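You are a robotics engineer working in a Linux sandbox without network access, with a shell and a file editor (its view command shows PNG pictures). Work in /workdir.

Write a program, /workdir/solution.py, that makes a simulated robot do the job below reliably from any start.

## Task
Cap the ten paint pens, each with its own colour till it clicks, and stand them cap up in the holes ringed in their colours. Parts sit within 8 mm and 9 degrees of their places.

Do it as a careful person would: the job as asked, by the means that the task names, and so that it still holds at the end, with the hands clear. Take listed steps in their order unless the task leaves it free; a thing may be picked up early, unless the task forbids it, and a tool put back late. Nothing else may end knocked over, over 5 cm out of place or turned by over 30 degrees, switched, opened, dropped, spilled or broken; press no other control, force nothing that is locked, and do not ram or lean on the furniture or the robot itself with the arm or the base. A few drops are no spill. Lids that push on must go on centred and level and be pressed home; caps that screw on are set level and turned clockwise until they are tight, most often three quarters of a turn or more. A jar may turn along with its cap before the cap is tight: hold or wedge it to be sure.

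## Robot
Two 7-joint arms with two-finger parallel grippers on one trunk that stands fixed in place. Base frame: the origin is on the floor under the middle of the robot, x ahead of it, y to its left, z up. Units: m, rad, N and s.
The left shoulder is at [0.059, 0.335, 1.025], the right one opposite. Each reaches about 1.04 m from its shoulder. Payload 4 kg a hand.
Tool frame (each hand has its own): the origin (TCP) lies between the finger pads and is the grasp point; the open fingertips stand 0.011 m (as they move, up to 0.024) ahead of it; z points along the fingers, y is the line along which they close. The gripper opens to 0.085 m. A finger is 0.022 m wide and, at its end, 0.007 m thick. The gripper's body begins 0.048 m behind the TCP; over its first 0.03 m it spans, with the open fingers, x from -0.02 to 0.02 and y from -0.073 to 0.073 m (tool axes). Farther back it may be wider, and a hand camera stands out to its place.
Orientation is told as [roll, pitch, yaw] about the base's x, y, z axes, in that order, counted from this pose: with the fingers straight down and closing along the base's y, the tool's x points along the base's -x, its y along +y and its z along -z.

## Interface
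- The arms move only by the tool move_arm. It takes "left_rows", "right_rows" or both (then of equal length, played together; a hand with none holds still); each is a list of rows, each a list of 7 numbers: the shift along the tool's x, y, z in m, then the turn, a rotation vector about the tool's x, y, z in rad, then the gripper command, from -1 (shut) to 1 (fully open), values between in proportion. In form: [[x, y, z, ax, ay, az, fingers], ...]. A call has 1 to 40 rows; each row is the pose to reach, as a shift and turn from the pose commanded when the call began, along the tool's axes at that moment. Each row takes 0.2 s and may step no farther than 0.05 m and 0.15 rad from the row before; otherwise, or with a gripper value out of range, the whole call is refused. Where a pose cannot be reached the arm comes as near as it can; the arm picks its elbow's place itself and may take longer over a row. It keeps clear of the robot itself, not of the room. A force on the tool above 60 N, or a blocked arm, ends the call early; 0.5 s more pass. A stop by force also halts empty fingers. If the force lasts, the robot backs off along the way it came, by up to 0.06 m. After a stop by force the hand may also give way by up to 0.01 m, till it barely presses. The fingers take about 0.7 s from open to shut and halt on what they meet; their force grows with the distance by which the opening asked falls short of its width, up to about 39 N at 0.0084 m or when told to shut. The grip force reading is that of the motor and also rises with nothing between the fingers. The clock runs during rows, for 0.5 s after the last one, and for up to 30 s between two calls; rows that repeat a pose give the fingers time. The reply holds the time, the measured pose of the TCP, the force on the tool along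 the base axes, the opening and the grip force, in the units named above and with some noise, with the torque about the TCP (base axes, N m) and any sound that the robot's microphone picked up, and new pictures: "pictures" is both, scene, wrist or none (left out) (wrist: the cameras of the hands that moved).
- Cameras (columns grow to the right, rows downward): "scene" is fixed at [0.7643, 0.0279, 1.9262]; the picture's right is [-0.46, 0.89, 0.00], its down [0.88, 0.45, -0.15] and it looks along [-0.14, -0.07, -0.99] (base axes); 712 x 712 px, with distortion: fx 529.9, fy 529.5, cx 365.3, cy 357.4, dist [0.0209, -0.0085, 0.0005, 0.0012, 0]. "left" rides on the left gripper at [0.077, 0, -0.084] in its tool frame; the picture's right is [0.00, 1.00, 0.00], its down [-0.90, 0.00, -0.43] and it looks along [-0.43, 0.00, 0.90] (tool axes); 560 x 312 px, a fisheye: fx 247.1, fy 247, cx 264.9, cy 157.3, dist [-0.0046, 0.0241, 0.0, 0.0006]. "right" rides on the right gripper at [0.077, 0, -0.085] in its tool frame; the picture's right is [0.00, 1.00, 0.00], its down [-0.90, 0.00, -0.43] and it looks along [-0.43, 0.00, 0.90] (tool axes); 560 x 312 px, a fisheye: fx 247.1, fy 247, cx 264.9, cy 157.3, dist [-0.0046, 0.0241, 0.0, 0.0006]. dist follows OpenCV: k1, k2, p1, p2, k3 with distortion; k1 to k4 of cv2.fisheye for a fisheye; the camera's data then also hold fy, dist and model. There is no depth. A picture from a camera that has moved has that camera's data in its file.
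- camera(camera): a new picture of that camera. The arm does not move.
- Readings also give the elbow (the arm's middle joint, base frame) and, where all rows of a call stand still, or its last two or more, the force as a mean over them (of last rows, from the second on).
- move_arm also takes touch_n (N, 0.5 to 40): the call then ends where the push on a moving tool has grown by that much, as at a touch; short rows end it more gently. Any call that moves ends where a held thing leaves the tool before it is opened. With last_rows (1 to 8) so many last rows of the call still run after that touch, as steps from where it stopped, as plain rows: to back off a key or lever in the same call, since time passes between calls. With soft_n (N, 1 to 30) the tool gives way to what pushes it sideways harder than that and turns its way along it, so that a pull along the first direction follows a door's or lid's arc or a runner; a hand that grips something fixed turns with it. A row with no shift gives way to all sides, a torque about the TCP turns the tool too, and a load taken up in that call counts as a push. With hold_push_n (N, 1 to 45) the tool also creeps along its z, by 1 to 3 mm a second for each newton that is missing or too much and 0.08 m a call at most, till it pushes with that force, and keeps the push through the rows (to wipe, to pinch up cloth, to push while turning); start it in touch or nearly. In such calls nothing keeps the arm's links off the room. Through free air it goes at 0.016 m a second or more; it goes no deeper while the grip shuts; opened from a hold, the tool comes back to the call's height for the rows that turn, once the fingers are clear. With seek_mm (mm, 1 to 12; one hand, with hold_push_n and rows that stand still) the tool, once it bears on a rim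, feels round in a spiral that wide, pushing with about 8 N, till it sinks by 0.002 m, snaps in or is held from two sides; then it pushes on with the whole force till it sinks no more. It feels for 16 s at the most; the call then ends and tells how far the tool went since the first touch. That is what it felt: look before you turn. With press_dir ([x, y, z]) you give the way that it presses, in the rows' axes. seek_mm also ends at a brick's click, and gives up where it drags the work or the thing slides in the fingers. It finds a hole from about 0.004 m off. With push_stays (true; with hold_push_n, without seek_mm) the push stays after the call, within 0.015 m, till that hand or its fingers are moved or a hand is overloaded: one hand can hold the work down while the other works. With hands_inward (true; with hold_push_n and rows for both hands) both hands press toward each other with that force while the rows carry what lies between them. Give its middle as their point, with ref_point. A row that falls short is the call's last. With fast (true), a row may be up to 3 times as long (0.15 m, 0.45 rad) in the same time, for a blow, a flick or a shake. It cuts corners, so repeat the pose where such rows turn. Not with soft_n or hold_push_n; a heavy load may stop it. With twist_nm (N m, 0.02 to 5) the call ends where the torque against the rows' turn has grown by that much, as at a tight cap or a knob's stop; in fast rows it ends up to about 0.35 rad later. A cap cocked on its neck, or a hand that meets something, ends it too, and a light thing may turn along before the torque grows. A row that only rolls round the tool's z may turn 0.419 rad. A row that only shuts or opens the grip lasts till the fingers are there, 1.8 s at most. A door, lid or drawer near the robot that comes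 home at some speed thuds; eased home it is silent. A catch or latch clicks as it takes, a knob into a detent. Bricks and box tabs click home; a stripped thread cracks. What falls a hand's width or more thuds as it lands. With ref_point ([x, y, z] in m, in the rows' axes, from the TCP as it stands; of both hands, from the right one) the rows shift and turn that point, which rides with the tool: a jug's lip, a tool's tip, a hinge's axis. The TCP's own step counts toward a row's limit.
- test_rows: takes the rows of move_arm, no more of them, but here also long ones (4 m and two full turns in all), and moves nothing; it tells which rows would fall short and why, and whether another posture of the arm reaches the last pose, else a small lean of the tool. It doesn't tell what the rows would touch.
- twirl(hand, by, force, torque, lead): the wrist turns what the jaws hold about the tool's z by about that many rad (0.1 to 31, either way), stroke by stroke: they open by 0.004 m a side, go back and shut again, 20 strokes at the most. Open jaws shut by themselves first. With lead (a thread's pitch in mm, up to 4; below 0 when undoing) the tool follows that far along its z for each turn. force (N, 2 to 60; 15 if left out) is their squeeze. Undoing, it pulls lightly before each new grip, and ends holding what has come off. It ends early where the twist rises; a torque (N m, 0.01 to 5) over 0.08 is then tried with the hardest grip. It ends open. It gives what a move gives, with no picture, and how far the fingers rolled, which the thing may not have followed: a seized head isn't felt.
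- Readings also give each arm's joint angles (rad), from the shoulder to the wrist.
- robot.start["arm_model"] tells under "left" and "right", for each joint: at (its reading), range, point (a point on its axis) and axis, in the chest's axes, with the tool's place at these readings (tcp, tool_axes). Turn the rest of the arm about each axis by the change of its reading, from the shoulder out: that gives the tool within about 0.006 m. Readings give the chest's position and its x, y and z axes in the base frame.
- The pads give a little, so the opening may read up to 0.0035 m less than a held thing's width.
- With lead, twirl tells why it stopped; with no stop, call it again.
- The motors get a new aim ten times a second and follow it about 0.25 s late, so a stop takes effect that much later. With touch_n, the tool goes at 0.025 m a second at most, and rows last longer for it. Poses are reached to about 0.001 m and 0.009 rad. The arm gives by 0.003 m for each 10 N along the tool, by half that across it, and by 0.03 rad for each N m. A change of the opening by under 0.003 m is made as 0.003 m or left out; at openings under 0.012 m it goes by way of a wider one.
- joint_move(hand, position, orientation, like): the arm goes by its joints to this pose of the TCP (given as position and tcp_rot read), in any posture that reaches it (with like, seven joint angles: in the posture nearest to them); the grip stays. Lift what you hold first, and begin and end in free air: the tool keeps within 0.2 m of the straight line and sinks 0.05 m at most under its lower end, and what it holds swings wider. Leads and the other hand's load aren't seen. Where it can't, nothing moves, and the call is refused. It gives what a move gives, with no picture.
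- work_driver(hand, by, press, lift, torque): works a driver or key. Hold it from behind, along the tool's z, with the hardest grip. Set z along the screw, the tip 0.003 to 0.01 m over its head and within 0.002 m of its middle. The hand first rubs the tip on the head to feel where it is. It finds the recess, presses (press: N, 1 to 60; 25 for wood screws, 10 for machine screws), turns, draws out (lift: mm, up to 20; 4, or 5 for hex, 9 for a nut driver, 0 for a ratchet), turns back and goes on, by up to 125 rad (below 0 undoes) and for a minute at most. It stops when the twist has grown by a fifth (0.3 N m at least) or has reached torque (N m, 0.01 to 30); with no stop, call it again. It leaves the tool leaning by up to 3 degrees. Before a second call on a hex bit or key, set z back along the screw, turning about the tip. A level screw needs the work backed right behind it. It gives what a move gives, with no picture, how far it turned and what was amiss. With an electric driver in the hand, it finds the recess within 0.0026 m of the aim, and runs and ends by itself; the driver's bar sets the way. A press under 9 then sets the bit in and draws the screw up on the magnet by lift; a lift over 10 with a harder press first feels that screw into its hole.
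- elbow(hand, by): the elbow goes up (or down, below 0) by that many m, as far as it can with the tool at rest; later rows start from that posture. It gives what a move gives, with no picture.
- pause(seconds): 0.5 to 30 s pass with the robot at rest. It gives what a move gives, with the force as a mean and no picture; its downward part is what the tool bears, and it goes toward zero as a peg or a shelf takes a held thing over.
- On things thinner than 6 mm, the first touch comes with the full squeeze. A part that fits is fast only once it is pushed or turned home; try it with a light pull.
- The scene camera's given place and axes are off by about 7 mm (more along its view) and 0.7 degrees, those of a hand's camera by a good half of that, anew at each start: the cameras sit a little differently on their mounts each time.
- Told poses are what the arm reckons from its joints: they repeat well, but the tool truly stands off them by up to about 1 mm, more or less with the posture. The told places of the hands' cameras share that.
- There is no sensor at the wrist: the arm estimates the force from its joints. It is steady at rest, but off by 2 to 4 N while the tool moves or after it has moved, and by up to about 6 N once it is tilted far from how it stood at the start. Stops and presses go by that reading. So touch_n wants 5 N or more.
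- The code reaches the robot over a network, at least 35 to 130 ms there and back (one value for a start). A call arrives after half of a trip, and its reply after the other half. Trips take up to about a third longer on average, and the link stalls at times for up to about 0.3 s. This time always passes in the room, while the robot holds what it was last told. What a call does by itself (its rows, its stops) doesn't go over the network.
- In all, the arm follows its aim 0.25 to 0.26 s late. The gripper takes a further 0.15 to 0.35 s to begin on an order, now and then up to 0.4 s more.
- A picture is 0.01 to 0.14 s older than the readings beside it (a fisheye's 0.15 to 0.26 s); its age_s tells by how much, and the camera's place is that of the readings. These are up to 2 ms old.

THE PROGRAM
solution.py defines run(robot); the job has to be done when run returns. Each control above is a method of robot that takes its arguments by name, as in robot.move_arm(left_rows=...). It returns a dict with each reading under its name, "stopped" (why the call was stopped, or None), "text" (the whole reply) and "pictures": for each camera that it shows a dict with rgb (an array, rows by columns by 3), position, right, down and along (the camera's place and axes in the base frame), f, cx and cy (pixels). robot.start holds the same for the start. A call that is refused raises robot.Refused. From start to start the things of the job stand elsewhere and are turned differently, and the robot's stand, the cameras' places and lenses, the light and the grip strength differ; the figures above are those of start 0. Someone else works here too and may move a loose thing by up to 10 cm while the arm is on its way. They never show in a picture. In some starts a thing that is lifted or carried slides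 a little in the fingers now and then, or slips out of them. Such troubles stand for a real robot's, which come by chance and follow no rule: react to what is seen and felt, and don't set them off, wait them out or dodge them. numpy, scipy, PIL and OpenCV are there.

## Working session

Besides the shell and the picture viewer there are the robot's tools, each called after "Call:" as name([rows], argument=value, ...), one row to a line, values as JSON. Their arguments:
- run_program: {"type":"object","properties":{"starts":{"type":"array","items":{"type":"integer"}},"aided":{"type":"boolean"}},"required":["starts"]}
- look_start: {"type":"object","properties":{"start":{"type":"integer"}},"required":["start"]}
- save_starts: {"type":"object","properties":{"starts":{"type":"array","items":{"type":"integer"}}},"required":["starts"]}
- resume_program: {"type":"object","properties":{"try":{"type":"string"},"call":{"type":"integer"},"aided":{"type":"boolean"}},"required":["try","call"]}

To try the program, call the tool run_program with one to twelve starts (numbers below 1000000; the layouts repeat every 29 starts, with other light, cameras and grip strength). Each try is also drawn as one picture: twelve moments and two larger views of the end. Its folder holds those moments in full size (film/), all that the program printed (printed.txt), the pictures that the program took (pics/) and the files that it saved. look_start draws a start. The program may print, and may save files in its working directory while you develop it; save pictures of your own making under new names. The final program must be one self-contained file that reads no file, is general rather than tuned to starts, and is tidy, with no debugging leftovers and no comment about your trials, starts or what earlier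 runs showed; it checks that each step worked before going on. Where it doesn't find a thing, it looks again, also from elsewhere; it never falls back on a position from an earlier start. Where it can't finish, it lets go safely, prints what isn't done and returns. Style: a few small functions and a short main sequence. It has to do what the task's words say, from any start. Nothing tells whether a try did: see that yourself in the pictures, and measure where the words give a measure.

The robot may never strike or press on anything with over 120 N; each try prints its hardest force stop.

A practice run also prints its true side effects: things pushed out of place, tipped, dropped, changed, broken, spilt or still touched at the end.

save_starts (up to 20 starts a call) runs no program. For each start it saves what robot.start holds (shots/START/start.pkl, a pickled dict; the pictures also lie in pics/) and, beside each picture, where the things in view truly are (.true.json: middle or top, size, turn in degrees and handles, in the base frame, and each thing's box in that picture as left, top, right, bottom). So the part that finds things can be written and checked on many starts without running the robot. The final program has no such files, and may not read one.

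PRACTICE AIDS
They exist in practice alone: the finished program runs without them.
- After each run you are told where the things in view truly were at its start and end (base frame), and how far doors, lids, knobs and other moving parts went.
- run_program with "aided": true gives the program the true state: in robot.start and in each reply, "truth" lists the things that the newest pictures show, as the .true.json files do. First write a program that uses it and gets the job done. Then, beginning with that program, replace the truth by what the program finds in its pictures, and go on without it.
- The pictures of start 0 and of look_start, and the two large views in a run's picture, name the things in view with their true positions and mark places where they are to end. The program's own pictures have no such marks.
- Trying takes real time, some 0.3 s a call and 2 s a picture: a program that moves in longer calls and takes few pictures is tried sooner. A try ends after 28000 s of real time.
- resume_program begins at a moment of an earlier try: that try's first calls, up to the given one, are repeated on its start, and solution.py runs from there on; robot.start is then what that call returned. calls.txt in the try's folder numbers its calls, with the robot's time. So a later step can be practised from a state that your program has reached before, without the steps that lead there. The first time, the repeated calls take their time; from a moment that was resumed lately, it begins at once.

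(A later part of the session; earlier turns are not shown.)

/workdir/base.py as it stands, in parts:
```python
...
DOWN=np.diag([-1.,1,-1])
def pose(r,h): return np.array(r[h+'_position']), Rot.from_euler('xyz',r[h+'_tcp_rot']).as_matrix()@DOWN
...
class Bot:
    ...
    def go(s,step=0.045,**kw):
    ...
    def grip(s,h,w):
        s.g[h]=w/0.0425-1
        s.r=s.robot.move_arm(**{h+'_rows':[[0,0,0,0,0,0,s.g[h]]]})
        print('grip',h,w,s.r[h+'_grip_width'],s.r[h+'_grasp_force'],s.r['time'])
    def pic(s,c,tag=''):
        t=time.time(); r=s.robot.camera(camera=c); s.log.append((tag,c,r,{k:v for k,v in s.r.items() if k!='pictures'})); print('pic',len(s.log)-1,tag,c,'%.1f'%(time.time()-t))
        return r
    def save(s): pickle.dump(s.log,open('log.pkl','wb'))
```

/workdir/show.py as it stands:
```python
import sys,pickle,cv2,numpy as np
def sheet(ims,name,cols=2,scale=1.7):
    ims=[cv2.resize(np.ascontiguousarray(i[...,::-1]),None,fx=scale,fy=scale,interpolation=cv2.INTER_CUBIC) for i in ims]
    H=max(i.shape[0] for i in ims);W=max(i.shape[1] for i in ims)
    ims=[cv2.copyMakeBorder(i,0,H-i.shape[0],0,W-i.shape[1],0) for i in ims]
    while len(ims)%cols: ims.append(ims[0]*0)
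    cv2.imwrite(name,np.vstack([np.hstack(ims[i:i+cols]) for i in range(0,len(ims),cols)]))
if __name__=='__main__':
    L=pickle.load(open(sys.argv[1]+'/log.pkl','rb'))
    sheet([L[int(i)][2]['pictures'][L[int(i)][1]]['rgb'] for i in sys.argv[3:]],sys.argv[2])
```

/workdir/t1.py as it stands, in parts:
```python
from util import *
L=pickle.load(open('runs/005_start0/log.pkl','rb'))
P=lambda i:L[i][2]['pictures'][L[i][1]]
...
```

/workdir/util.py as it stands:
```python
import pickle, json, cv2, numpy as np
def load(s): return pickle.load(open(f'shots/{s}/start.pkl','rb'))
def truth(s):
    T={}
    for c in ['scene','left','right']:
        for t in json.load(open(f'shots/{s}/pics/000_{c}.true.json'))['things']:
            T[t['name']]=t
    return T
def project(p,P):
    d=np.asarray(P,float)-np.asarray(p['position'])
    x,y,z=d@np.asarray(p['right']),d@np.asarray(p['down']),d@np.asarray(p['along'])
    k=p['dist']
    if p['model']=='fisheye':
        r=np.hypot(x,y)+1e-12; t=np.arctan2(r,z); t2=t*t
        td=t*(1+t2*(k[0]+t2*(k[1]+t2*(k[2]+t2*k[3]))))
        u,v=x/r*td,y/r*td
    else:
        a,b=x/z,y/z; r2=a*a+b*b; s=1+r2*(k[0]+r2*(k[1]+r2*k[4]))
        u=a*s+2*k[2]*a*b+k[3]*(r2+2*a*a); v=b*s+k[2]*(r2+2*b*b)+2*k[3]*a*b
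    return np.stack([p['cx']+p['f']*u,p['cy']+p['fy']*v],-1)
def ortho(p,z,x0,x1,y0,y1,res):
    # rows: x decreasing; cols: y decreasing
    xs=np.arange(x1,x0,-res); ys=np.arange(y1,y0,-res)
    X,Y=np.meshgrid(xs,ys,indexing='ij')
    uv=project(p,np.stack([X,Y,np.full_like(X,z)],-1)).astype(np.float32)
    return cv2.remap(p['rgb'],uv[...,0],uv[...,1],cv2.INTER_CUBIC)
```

View /workdir/v/a.png

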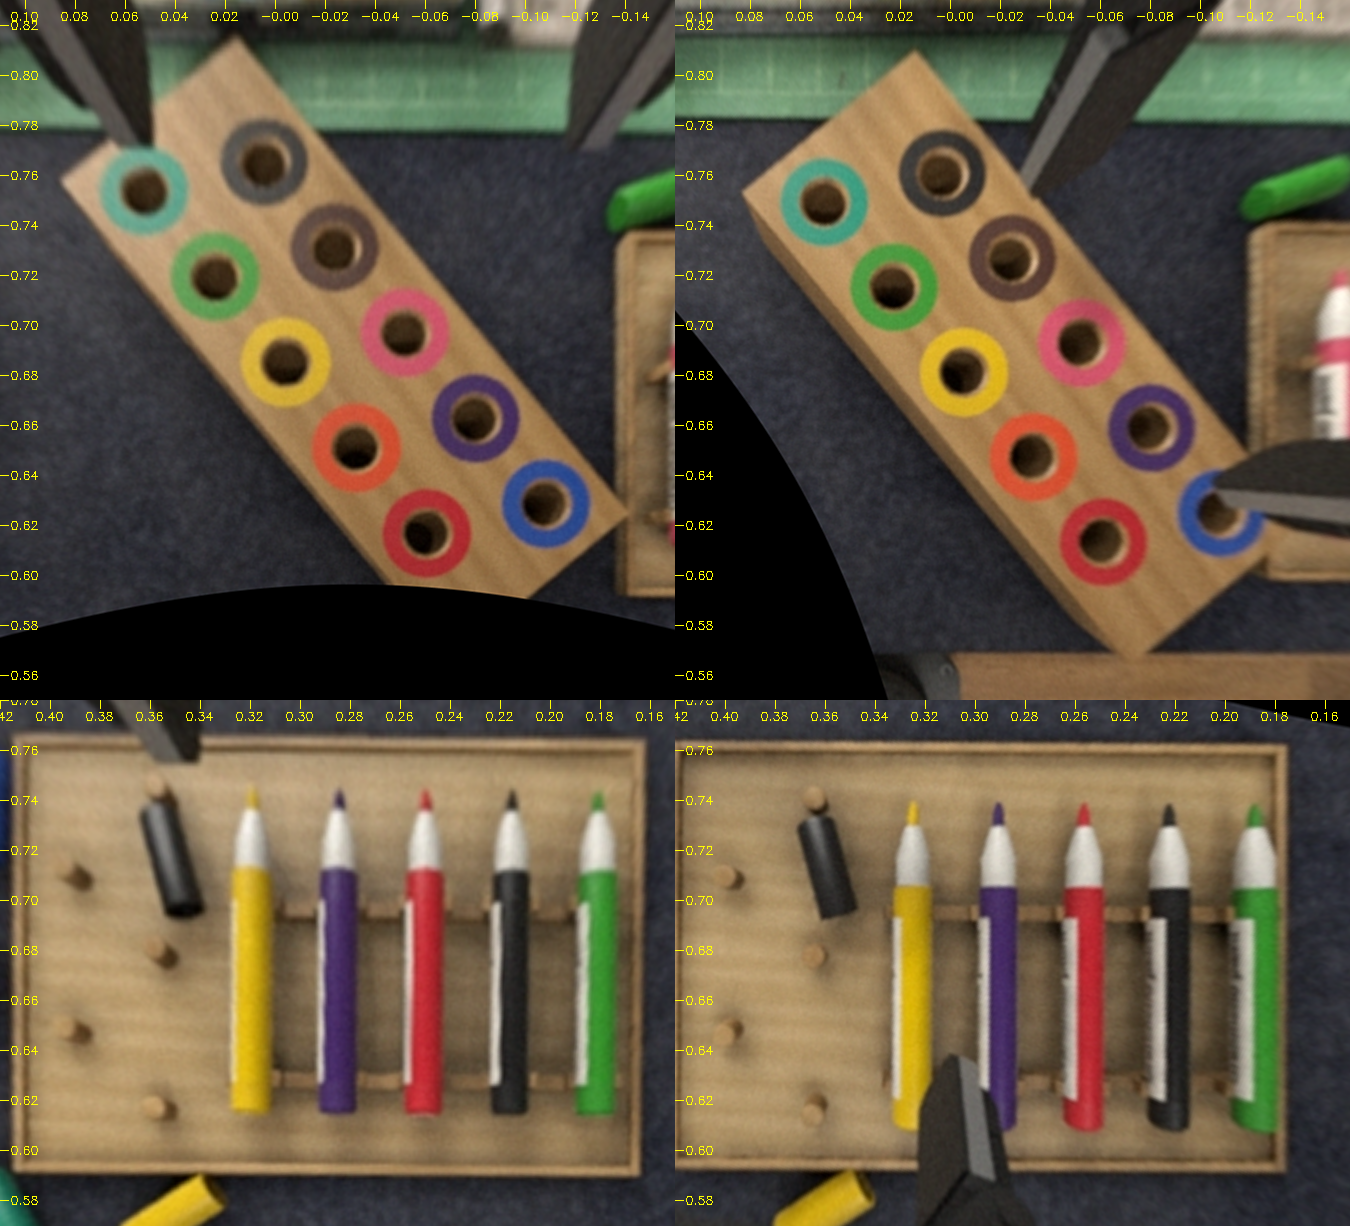

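```bash
cd /workdir; cat > t2.py <<'E'
from util import *
names='red orange yellow green teal blue purple pink brown black'.split()
out={}
for s in range(29):
    d=load(s);T=truth(s)
    for cam in ('scene','left','right'):
        p=d['pictures'][cam]; img=p['rgb'].astype(np.float32)
        def samp(P):
            uv=project(p,P).astype(np.float32); return cv2.remap(img,uv[...,0].reshape(1,-1),uv[...,1].reshape(1,-1),cv2.INTER_LINEAR).reshape(*P.shape[:-1],3)
        for side,grp in (('left',['yellow','purple','red','black','green']),('right',['pink','orange','blue','teal','brown'])):
            if cam not in ('scene',side): continue
            C=np.array([T[n+' paint pen']['centre'] for n in grp]); a=np.radians(T[grp[0]+' paint pen']['yaw']+90); ax=np.array([np.cos(a),np.sin(a),0]); ay=np.array([-np.sin(a),np.cos(a),0])
            best=None
            for dx in np.arange(-.024,.025,.002):
              for dy in np.arange(-.016,.017,.001):
                o=np.array([dx,dy,0]); 
                w=samp(C[:,None]+o+ax*np.array([.037,.043,.049])[:,None]).min(-1).mean()-samp(C[:,None]+o+ax*np.array([.028])[:,None]).min(-1).mean()*0.5
                if best is None or w>best[0]: best=(w,o)
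            o=best[1]
            col=np.median(samp(C[:,None]+o+ay*0.002+ax*np.linspace(-.05,.025,20)[:,None]),1)
            white=np.median(samp(C[:,None]+o+ax*np.array([.037,.043])[:,None]).reshape(-1,3),0)
            sg=1 if side=='left' else -1
            wood=np.median(samp(C[2]+o+np.array([0,0,-.015])+ay*sg*np.linspace(.09,.14,10)[:,None,None]+ax*np.linspace(-.06,.05,10)[:,None]).reshape(-1,3),0)
            cloth=np.median(samp(C[2]+o+np.array([0,0,-.021])+ay*sg*np.linspace(.19,.25,10)[:,None,None]+ax*np.linspace(-.06,.05,10)[:,None]).reshape(-1,3),0)
            out[s,cam,side]=dict(zip(grp,col),white=white,wood=wood,cloth=cloth)
            if cam!='scene' and s%2==0: print(s,cam,np.round(o*1e3),white.round(),wood.round(),cloth.round(),*col.round().astype(int))
pickle.dump(out,open('cols.pkl','wb'))
E
python3 t2.py
```

```text
0 left [ 0. -5.  0.] [207. 201. 191.] [186. 160. 121.] [61. 61. 69.] [180 153  61] [128 112 143] [214 111 112] [103 101  97] [108 166 101]
0 right [-2. -3.  0.] [230. 221. 208.] [140. 114.  89.] [44. 44. 50.] [255 205 208] [253 185 166] [160 171 211] [143 195 175] [142 126 118]
2 left [2. 2. 0.] [250. 241. 226.] [197. 171. 130.] [75. 75. 81.] [255 238 118] [165 148 173] [239 155 148] [174 166 153] [200 208 176]
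2 right [ 0. -8.  0.] [217. 214. 204.] [56. 51. 44.] [46. 45. 49.] [234 166 174] [236 169 150] [165 179 211] [173 220 200] [209 195 184]
4 left [4. 0. 0.] [251. 246. 239.] [204. 171. 137.] [68. 68. 79.] [254 216  86] [108  83 129] [225  91  98] [95 91 92] [107 186  99]
4 right [-4. -4.  0.] [239. 234. 229.] [150. 121.  84.] [46. 44. 52.] [247 189 203] [250 191 180] [186 196 231] [188 223 215] [210 199 196]
6 left [-2.  0.  0.] [246. 233. 216.] [217. 180. 133.] [71. 69. 75.] [250 217 101] [127 103 129] [217 102  98] [99 94 85] [117 168  96]
6 right [-8. -7.  0.] [255. 255. 249.] [208. 169. 119.] [51. 51. 57.] [249 144 172] [247 139 103] [ 94 130 219] [ 90 205 175] [135 109 100]
8 left [-10. -10.   0.] [240. 233. 225.] [157. 133. 110.] [81. 82. 92.] [48 43 35] [153 135 173] [250 135 139] [133 131 132] [145 216 137]
8 right [ 6. -2.  0.] [255. 254. 249.] [186. 149. 108.] [48. 49. 58.] [243 151 174] [245 153 128] [140 162 224] [143 214 198] [181 162 157]
10 left [2. 2. 0.] [246. 235. 216.] [52. 43. 32.] [75. 73. 77.] [255 239 148] [173 155 166] [232 155 145] [168 159 147] [184 205 161]
10 right [-2. -2.  0.] [253. 245. 241.] [61. 57. 52.] [48. 47. 54.] [254 200 209] [255 215 202] [193 206 240] [171 225 207] [181 168 163]
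12 left [-2.  1.  0.] [222. 219. 214.] [192. 171. 138.] [59. 61. 70.] [232 208 115] [133 120 147] [213 131 133] [142 140 137] [136 181 128]
12 right [2. 1. 0.] [233. 219. 199.] [139. 123.  82.] [46. 45. 49.] [238 150 156] [249 166 141] [168 177 205] [181 215 192] [185 170 156]
14 left [-2.  3.  0.] [219. 213. 208.] [174. 152. 116.] [60. 60. 69.] [225 197  89] [122 109 142] [202 108 112] [98 97 97] [133 172 128]
14 right [-2.  1.  0.] [253. 251. 248.] [114. 106.  93.] [48. 49. 58.] [255 216 231] [255 224 218] [228 238 255] [226 254 251] [184 183 182]
16 left [-2.  3.  0.] [253. 247. 232.] [142. 140. 109.] [77. 78. 84.] [237 211 130] [175 163 172] [230 163 155] [160 155 148] [179 216 166]
16 right [ 4. -1.  0.] [234. 233. 226.] [105.  97.  78.] [46. 47. 53.] [241 176 190] [245 187 173] [183 200 236] [194 235 221] [222 218 214]
18 left [ 2. -1.  0.] [250. 244. 238.] [181. 156. 122.] [70. 72. 81.] [255 221 103] [134 116 154] [228 116 120] [112 110 110] [132 185 126]
18 right [-2.  7.  0.] [239. 239. 237.] [92. 77. 56.] [42. 42. 49.] [233 226 225] [249 239 235] [237 242 249] [229 252 249] [231 227 227]
20 left [0. 2. 0.] [150. 152. 147.] [119. 104.  80.] [36. 39. 46.] [147 126  40] [67 58 85] [131  63  67] [62 63 63] [64 99 62]
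20 right [-6. -2.  0.] [255. 249. 237.] [171. 134.  93.] [44. 42. 47.] [255 181 183] [255 195 175] [199 205 231] [199 231 213] [216 199 188]
22 left [ 2. -2.  0.] [254. 254. 249.] [225. 194. 146.] [80. 82. 92.] [254 231  84] [125 100 150] [253  96 103] [105 104 102] [131 204 120]
22 right [-2.  5.  0.] [237. 230. 223.] [164. 133.  98.] [43. 43. 50.] [234 157 171] [240 155 135] [130 146 200] [120 187 168] [143 121 115]
24 left [2. 8. 0.] [241. 232. 222.] [174. 148. 128.] [34. 27. 23.] [251 226 157] [189 175 192] [237 166 166] [177 169 166] [190 212 175]
24 right [6. 4. 0.] [102.  94.  86.] [124.  98.  70.] [37. 37. 43.] [249 234 234] [49 46 45] [49 45 45] [104  96  87] [194 188 183]
26 left [-2. -1.  0.] [248. 239. 222.] [171. 143. 109.] [62. 61. 67.] [242 203  89] [126 105 124] [203  97  94] [107  99  91] [127 169 107]
26 right [ 4. -6.  0.] [221. 208. 183.] [152. 120.  78.] [36. 34. 35.] [229 141 141] [233 139 108] [128 141 170] [133 182 151] [170 151 134]
28 left [0. 0. 0.] [248. 245. 241.] [201. 178. 141.] [81. 83. 95.] [255 248 150] [189 178 215] [255 177 184] [167 169 171] [188 242 187]
28 right [-4. -4.  0.] [236. 231. 223.] [56. 53. 49.] [46. 46. 53.] [255 211 217] [255 214 200] [214 222 244] [214 243 229] [233 228 221]
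```

```bash
cd /workdir; cat > t3.py <<'E'
from util import *
from base import *
L=pickle.load(open('runs/005_start0/log.pkl','rb'))
P=lambda i:L[i][2]['pictures'][L[i][1]]
ims=[]
for i,ax in ((14,0),(16,1),(17,1)):
    p,R=pose(L[i][3],'left'); res=0.0004
    a=np.arange(-.12,.12,res); z=np.arange(-.16,.05,res)
    A,Z=np.meshgrid(a,z)
    W=p+A[...,None]*R[:,ax]+Z[...,None]*R[:,2]
    uv=project(P(i),W).astype(np.float32)
    o=cv2.remap(P(i)['rgb'],uv[...,0],uv[...,1],cv2.INTER_CUBIC)[...,::-1]
    o=(255*(o/255.)**0.6).astype(np.uint8).copy()
    for k in range(-12,13,2):
        c=int((k*.01+.12)/res); cv2.line(o,(c,0),(c,999),(0,200,0) if k else (0,0,255),1); cv2.putText(o,str(k),(c+2,515),0,.4,(0,0,255))
    for k in range(-16,6,2):
        c=int((k*.01+.16)/res); cv2.line(o,(0,c),(999,c),(0,200,0) if k else (0,0,255),1); cv2.putText(o,str(k),(2,c-2),0,.4,(0,0,255))
    ims.append(o)
cv2.imwrite('v/a.png',np.hstack(ims))
E
python3 t3.py
```

```text
(no output)
```

View /workdir/v/a.png

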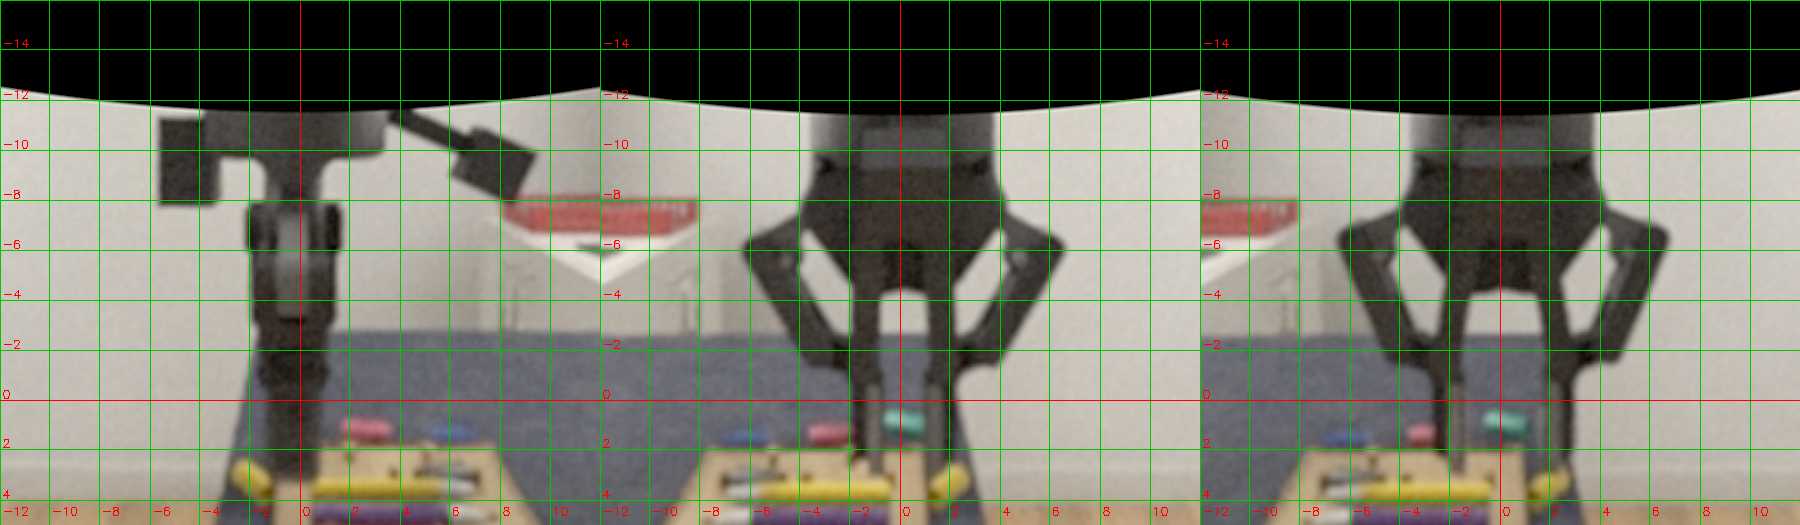

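View /workdir/runs/005_start0/film.png

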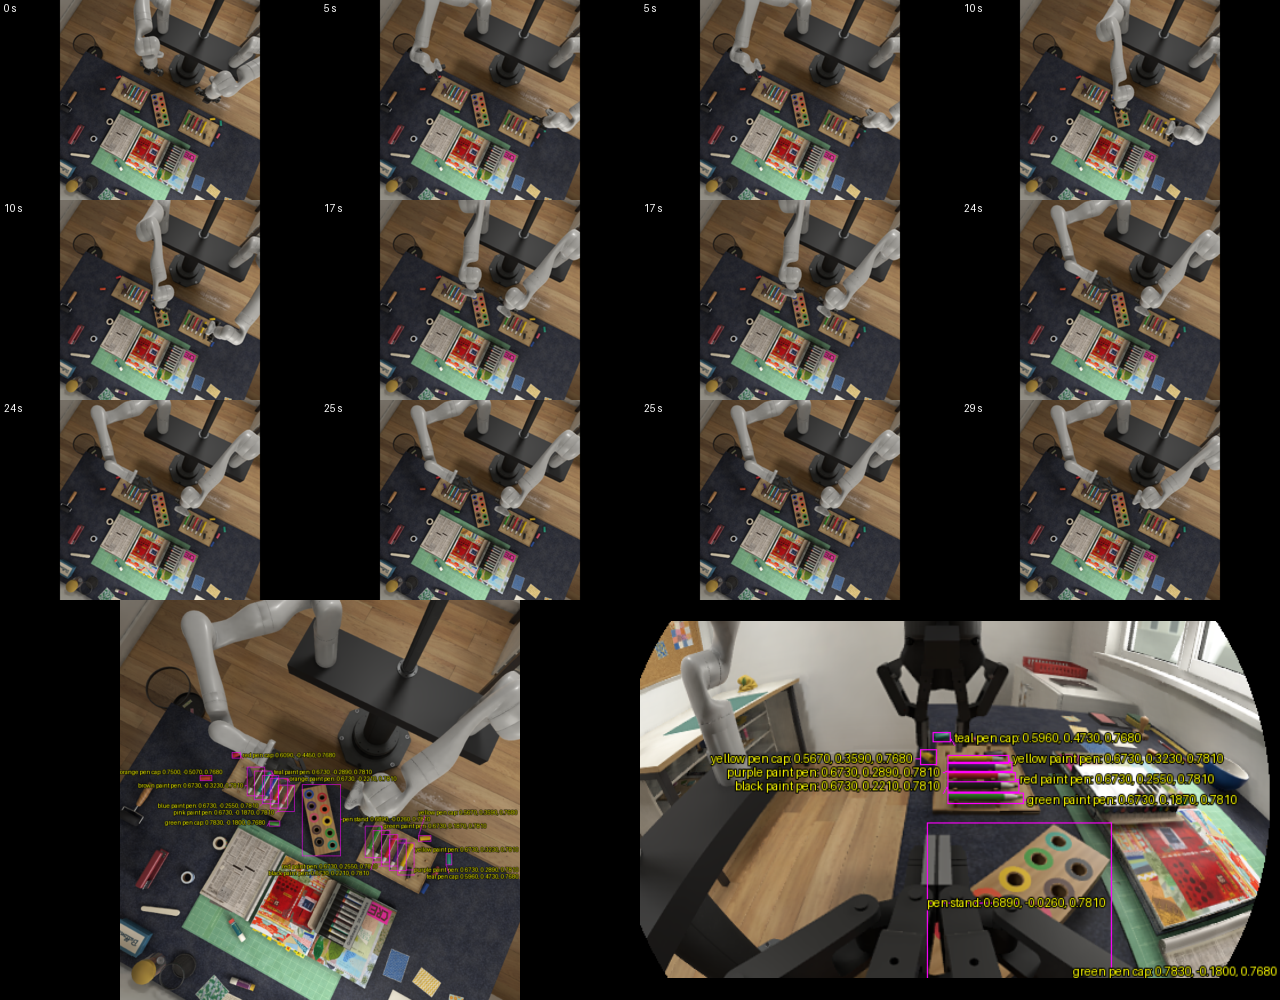

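```bash
cd /workdir; cat > kin.py <<'E'
def unit(v): return np.asarray(v,float)/np.linalg.norm(v)
def turn(axis,a): return Rot.from_rotvec(np.asarray(axis,float)*a).as_matrix()
def frame(p,R):
    T=np.eye(4);T[:3,:3]=R;T[:3,3]=p;return T
REST=np.array([0,.7,0,1.3,0,1.1,0])
class Arm:
    def __init__(s,m,chest):
        s.at,s.range,s.point,s.axis=(np.array(m[k]) for k in('at','range','point','axis'))
        s.point=s.point+chest; s.tcp=np.array(m['tcp'])+chest; s.axes=np.array(m['tool_axes']).T
        s.axis/=np.linalg.norm(s.axis,axis=1)[:,None]
    def fk(s,q):
        R=np.eye(3);t=np.zeros(3);P=[];A=[]
        for Ri,p,a in zip(Rot.from_rotvec(s.axis*(q-s.at)[:,None]).as_matrix(),s.point,s.axis):
            P.append(R@p+t);A.append(R@a)
            t=t+R@(p-Ri@p);R=R@Ri
        p=R@s.tcp+t
        return p,R@s.axes,np.vstack([np.cross(A,p-np.array(P)).T,np.array(A).T]),np.array(P)
    def ik(s,p,R):
        q=REST.copy()
        for i in range(60):
            tp,tR,J,_=s.fk(q)
            e=np.r_[p-tp,Rot.from_matrix(R@tR.T).as_rotvec()]
            pull=-(q-REST)*[0.1,0,0.3,0,0.05,0,0]; pull[6]=-np.sign(q[6])*max(0,abs(q[6])-2.4)
            Ji=J.T@np.linalg.inv(J@J.T+1e-4*np.eye(6))
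            dq=Ji@e+(pull-Ji@(J@pull))*(i<50)
            if i==0: q[6]+=e[3:]@J[3:,6]
            else: q+=dq*min(1,0.5/np.abs(dq).max())
            q[6]=(q[6]+np.pi)%(2*np.pi)-np.pi
        return q,np.linalg.norm(e)
def along(c,a,y):
    a=unit(a);y=unit(y-a*(a@y));return frame(c,np.c_[a,y,np.cross(a,y)])
E
cat base.py kin.py > solution.py; cat >> solution.py <<'E'
inv=np.linalg.inv
def run(robot):
    b=Bot(robot); T={t['name']:t for t in robot.start['truth']}
    arms={h:Arm(robot.start['arm_model'][h],np.array(robot.start['chest position'])) for h in('left','right')}
    def jm(h,X):
        q,e=arms[h].ik(X[:3,3],X[:3,:3]); t=time.time(); t0=b.r['time']; q0=np.array(b.r[h+'_joint angles'])
        b.r=robot.joint_move(hand=h,position=X[:3,3].tolist(),orientation=Rot.from_matrix(X[:3,:3]@DOWN).as_euler('xyz').tolist(),like=q.tolist())
        p,R=pose(b.r,h)
        print('jm',h,'real %.1f sim %.1f dq %.2f'%(time.time()-t,b.r['time']-t0,np.abs(q-q0).max()),q.round(2),round(e,4),b.r[h+'_joint angles'],b.r['stopped'],((p-X[:3,3])*1e3).round(1),round(Rot.from_matrix(R.T@X[:3,:3]).magnitude(),4))
    def mv(h,X,**kw): return b.go(**{h:(X[:3,3],X[:3,:3])},**kw)
    def here(h): return frame(*pose(b.r,h))
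    def sh(x=0,y=0,z=0): return frame([x,y,z],np.eye(3))
    def extra(): print('   ',{k:v for k,v in b.r.items() if k not in robot.start or 'force' in k or 'torque' in k})
    pen=T['red paint pen'];cap=T['red pen cap']
    def obj(t):
        a=np.radians(t['yaw']+90); u=np.array([np.cos(a),np.sin(a),0]); return along(np.array(t['centre']),u,np.cross([0,0,-1],u))
    PEN,CAP=obj(pen),obj(cap)
    gp=sh(-0.017,0,-0.011); gc=sh(-0.005,0,-0.0175)
    b.grip('left',0.028);b.grip('right',0.03)
    jm('left',PEN@gp@sh(z=-0.06)); print(b.r['text']); b.pic('left','hover')
    mv('left',PEN@gp,touch_n=8); extra(); b.grip('left',0); b.pic('left','gripped')
    hp=inv(here('left'))@PEN
    mv('left',PEN@gp@sh(z=-0.15)); 
    jm('right',CAP@gc@sh(z=-0.06)); b.pic('right','hover')
    mv('right',CAP@gc,touch_n=8); extra(); b.grip('right',0); b.pic('right','gripped')
    hc=inv(here('right'))@CAP
    mv('right',CAP@gc@sh(z=-0.18)); b.pic('right','lifted')
    # meeting
    s=np.sqrt(.5)
    M=along([0.60,0,0.98],[np.cos(.3),0,np.sin(.3)],np.array([0,-1.,0]))
    PM=M@frame([0,0,0],turn([1,0,0],-np.pi/4))
    CM=M@frame([0,0,0],turn([1,0,0],np.pi/4))@sh(0.053)@frame([0,0,0],turn([0,0,1],np.pi))
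    print((PM@inv(hp)).round(2),(CM@inv(hc)).round(2))
    jm('left',PM@inv(hp)); b.pic('left','alone')
    jm('right',CM@sh(-0.045)@inv(hc)); b.pic('left','meet'); b.pic('right','meet'); b.pic('scene')
    mv('right',CM@sh(-0.045)@inv(hc)); extra()
    mv('right',CM@sh(-0.015)@inv(hc),touch_n=8); extra();  b.pic('left','in'); b.pic('right','in')
    for k in range(-10,16,2):
        mv('right',CM@sh(k*.001)@inv(hc)); extra()
        if np.linalg.norm(b.r['right_contact_force'])>38: break
    print(b.r['text'])
    b.pic('left','home'); b.pic('right','home')
    print(robot.test_rows(right_rows=[[0,0,0,0,0,0,-1],[0,0,-0.6,0,0,1,-1]]))
    b.save()
E
```

```text
(no output)
```

Call:
run_program(starts=[0], aided=true)

```text
start 0: the program crashed; ended at 30 s after 18 calls; force stops 0; side effects: pen red is still touched; pen red cap is still touched; picture: runs/006_start0/film.png
truly, at the start (base frame, m): pen stand middle [0.689, -0.026, 0.781], turned 40.0 degrees; red paint pen middle [0.673, 0.255, 0.781], turned -90.0 degrees; orange paint pen middle [0.673, -0.221, 0.781], turned -90.0 degrees; yellow paint pen middle [0.673, 0.323, 0.781], turned -90.0 degrees; green paint pen middle [0.673, 0.187, 0.781], turned -90.0 degrees; teal paint pen middle [0.673, -0.289, 0.781], turned -90.0 degrees; blue paint pen middle [0.673, -0.255, 0.781], turned -90.0 degrees; purple paint pen middle [0.673, 0.289, 0.781], turned -90.0 degrees; pink paint pen middle [0.673, -0.187, 0.781], turned -90.0 degrees; brown paint pen middle [0.673, -0.323, 0.781], turned -90.0 degrees; black paint pen middle [0.673, 0.221, 0.781], turned -90.0 degrees; red pen cap middle [0.609, -0.445, 0.768], turned 49.0 degrees; orange pen cap middle [0.75, -0.507,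 0.768], turned 29.0 degrees; yellow pen cap middle [0.567, 0.359, 0.768], turned -147.0 degrees; green pen cap middle [0.783, -0.18, 0.768], turned -161.0 degrees; teal pen cap middle [0.565, 0.429, 0.768], turned 119.0 degrees
truly, at the end (base frame, m): pen stand middle [0.689, -0.026, 0.781], turned 40.0 degrees; red paint pen middle [0.601, 0.0, 0.98], turned -106.0 degrees; orange paint pen middle [0.673, -0.221, 0.781], turned -90.0 degrees; yellow paint pen middle [0.673, 0.323, 0.781], turned -90.0 degrees; green paint pen middle [0.673, 0.187, 0.781], turned -90.0 degrees; teal paint pen middle [0.673, -0.289, 0.781], turned -90.0 degrees; blue paint pen middle [0.673, -0.255, 0.781], turned -90.0 degrees; purple paint pen middle [0.673, 0.29, 0.78], turned -90.0 degrees; pink paint pen middle [0.673, -0.187, 0.781], turned -90.0 degrees; brown paint pen middle [0.673, -0.323, 0.781], turned -90.0 degrees; black paint pen middle [0.673, 0.222, 0.78], turned -90.0 degrees; red pen cap middle [0.609, -0.445, 0.94], turned 49.0 degrees; orange pen cap middle [0.75, -0.507, 0.768], turned 29.0 degrees; yellow pen cap middle [0.567, 0.359, 0.768], turned -147.0 degrees; green pen cap middle [0.783, -0.18, 0.768], turned -161.0 degrees; teal pen cap middle [0.565, 0.429, 0.768], turned 119.0 degrees
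 dq 0.56 [-0.31  0.8  -0.18  1.34  0.15  1.02  2.53] 0.0 [-0.328, 0.805, -0.211, 1.333, 0.175, 1.023, 2.517] None [-0.5 -0.2 -0.7] 0.0039
pic 2 hover right 2.5
go 2 real 6.5 t 23.3 stopped in row 2 (right hand): the force on the tool changed by as much as was asked; the commanded pose now lies on the row's line, as far along as the tool got [('right', [0.3, 0.1, 7.5], 0.0032, [-0.325, 0.88, -0.206, 1.372, 0.197, 0.911, 2.499], [-0.4, -0.3, 1.6])]
    {'left_contact_force': [-0.5, 0.0, -0.5], 'left_torque': [-0.06, -0.07, 0.05], 'left_grasp_force': 38.7, 'right_contact_force': [-0.4, -0.3, 1.6], 'right_torque': [0.0, 0.0, 0.14], 'right_grasp_force': 0.0, "right joints allow a turn about the tool's z of": [6.283, -1.047], 'stopped in row 2 (right hand)': "the force on the tool changed by as much as was asked; the commanded pose now lies on the row's line, as far along as the tool got"}
grip right 0 0.0148 38.9 24.7
pic 3 gripped right 1.8
go 4 real 4.1 t 26.2 None [('right', [0.0, -0.3, -0.9], 0.0054, [-0.339, 0.689, -0.253, 1.148, 0.168, 1.326, 2.522], [0.6, 1.7, -0.3])]
pic 4 lifted right 1.9
[[ 0.96 -0.21  0.21  0.58]
 [-0.   -0.71 -0.71  0.01]
 [ 0.29  0.67 -0.68  0.98]
 [ 0.    0.    0.    1.  ]] [[-0.95 -0.21  0.21  0.65]
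 [ 0.    0.71  0.71 -0.02]
 [-0.3   0.67 -0.68  1.01]
 [ 0.    0.    0.    1.  ]]
jm left real 10.7 sim 3.9 dq 1.05 [ 0.14  0.56 -0.13  1.68 -1.04  0.75  0.64] 0.0 [0.127, 0.559, -0.143, 1.67, -1.028, 0.744, 0.623] None [ 0.  -0.4  0.1] 0.0036
pic 5 alone left 3.6
Traceback (most recent call last):
  File "solution.py", line 97, in run
    jm('right',CM@sh(-0.045)@inv(hc)); b.pic('left','meet'); b.pic('right','meet'); b.pic('scene')
    ~~^^^^^^^^^^^^^^^^^^^^^^^^^^^^^^^
  File "solution.py", line 69, in jm
    b.r=robot.joint_move(hand=h,position=X[:3,3].tolist(),orientation=Rot.from_matrix(X[:3,:3]@DOWN).as_euler('xyz').tolist(),like=q.tolist())
        ~~~~~~~~~~~~~~~~^^^^^^^^^^^^^^^^^^^^^^^^^^^^^^^^^^^^^^^^^^^^^^^^^^^^^^^^^^^^^^^^^^^^^^^^^^^^^^^^^^^^^^^^^^^^^^^^^^^^^^^^^^^^^^^^^^^^^^
Refused: it found no way there; nothing moved
```

```bash
cd /workdir; cut -c1-420 runs/006_start0/printed.txt | head -40; cat runs/006_start0/calls.txt; python3 -c "
from show import *
import glob
sheet([cv2.imread(f)[...,::-1] for f in sorted(glob.glob('runs/006_start0/pics/*.png'))[3:]],'v/a.png')"
```

```text
grip left 0.028 0.0276 0.1 1.8
grip right 0.03 0.03 0.0 3.5
jm left real 11.5 sim 8.5 dq 2.66 [ 0.11  0.86 -0.02  1.17  0.01  1.11 -0.13] 0.0 [0.117, 0.859, -0.005, 1.168, 0.0, 1.115, -0.122] None [0.2 0.  0.2] 0.005
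time: 12.0
left_position: [0.6562, 0.255, 0.8522]
left_tcp_rot: [0.005, 0.0, -3.142]
left_contact_force: [0.7, 0.2, 0.3]
left_torque: [-0.09, 0.12, 0.0]
left_grip_width: 0.0276
left_grasp_force: 0.0
left_joint angles: [0.117, 0.859, -0.005, 1.168, 0.0, 1.115, -0.122]
left_elbow: [0.3769, 0.2982, 1.3]
right_position: [0.517, -0.1682, 1.0342]
right_tcp_rot: [0.0, 0.0, -0.004]
right_contact_force: [-0.6, 0.3, 0.1]
right_torque: [-0.09, -0.19, -0.02]
right_grip_width: 0.03
right_grasp_force: 0.1
right_joint angles: [-0.096, 0.538, -0.747, 1.318, 0.358, 1.421, 2.506]
right_elbow: [0.27, -0.3569, 1.3881]
chest position: [0.0002, -0.0, 1.0248]
chest axes: [[1.0, 0.0, 0.0], [0.0, 1.0, 0.0], [0.0, 0.0, 1.0]]
pic 0 hover left 4.1
go 2 real 4.5 t 15.0 None [('left', [0.5, -0.5, 3.1], 0.0029, [0.124, 0.932, -0.002, 1.213, 0.003, 0.997, -0.127], [-1.0, 0.1, 6.0])]
    {'left_contact_force': [-1.0, 0.1, 6.0], 'left_torque': [-0.2, -0.03, 0.1], 'left_grasp_force': 0.0, 'right_contact_force': [-0.6, 0.2, -0.1], 'right_torque': [-0.09, -0.2, -0.02], 'right_grasp_force': 0.2, "left joints allow a turn about the tool's z of": [3.665, -3.491]}
grip left 0 0.0148 38.8 16.4
pic 1 gripped left 1.8
go 4 real 3.2 t 17.8 None [('left', [-1.3, -0.4, -0.0], 0.0037, [0.126, 0.775, 0.0, 1.031, 0.003, 1.337, -0.126], [0.4, 0.8, -1.4])]
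jm right real 5.5 sim 2.3 dq 0.56 [-0.31  0.8  -0.18  1.34  0.15  1.02  2.53] 0.0 [-0.328, 0.805, -0.211, 1.333, 0.175, 1.023, 2.517] None [-0.5 -0.2 -0.7] 0.0039
pic 2 hover right 2.5
go 2 real 6.5 t 23.3 stopped in row 2 (right hand): the force on the tool changed by as much as was asked; the commanded pose now lies on the row's line, as far along as the tool got [('right', [0.3, 0.1, 7.5], 0.0032, [-0.325, 0.88, -0.206, 1.372, 0.197, 0.911, 2.499], [-0.4, -0.3, 1.6])]
    {'left_contact_force': [-0.5, 0.0, -0.5], 'left_torque': [-0.06, -0.07, 0.05], 'left_grasp_force': 38.7, 'right_contact_force': [-0.4, -0.3, 1.6], 'right_torque': [0.0, 0.0, 0.14], 'right_grasp_force': 0.0, "right joints allow a turn about the tool's z of": [6.283, -1.047], 'stopped in row 2 (right hand)': "the force on the tool changed by as much as was asked; the commanded pose now lies on the row's line, as fa
grip right 0 0.0148 38.9 24.7
pic 3 gripped right 1.8
go 4 real 4.1 t 26.2 None [('right', [0.0, -0.3, -0.9], 0.0054, [-0.339, 0.689, -0.253, 1.148, 0.168, 1.326, 2.522], [0.6, 1.7, -0.3])]
pic 4 lifted right 1.9
[[ 0.96 -0.21  0.21  0.58]
 [-0.   -0.71 -0.71  0.01]
 [ 0.29  0.67 -0.68  0.98]
 [ 0.    0.    0.    1.  ]] [[-0.95 -0.21  0.21  0.65]
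1 1.8 s move_arm
2 3.5 s move_arm
3 12.0 s joint_move
4 12.0 s camera
5 15.0 s move_arm
6 16.4 s move_arm
7 16.5 s camera
8 17.8 s move_arm
9 20.1 s joint_move
10 20.2 s camera
11 23.3 s move_arm
12 24.7 s move_arm
13 24.8 s camera
14 26.2 s move_arm
15 26.2 s camera
16 30.1 s joint_move
17 30.1 s camera
```

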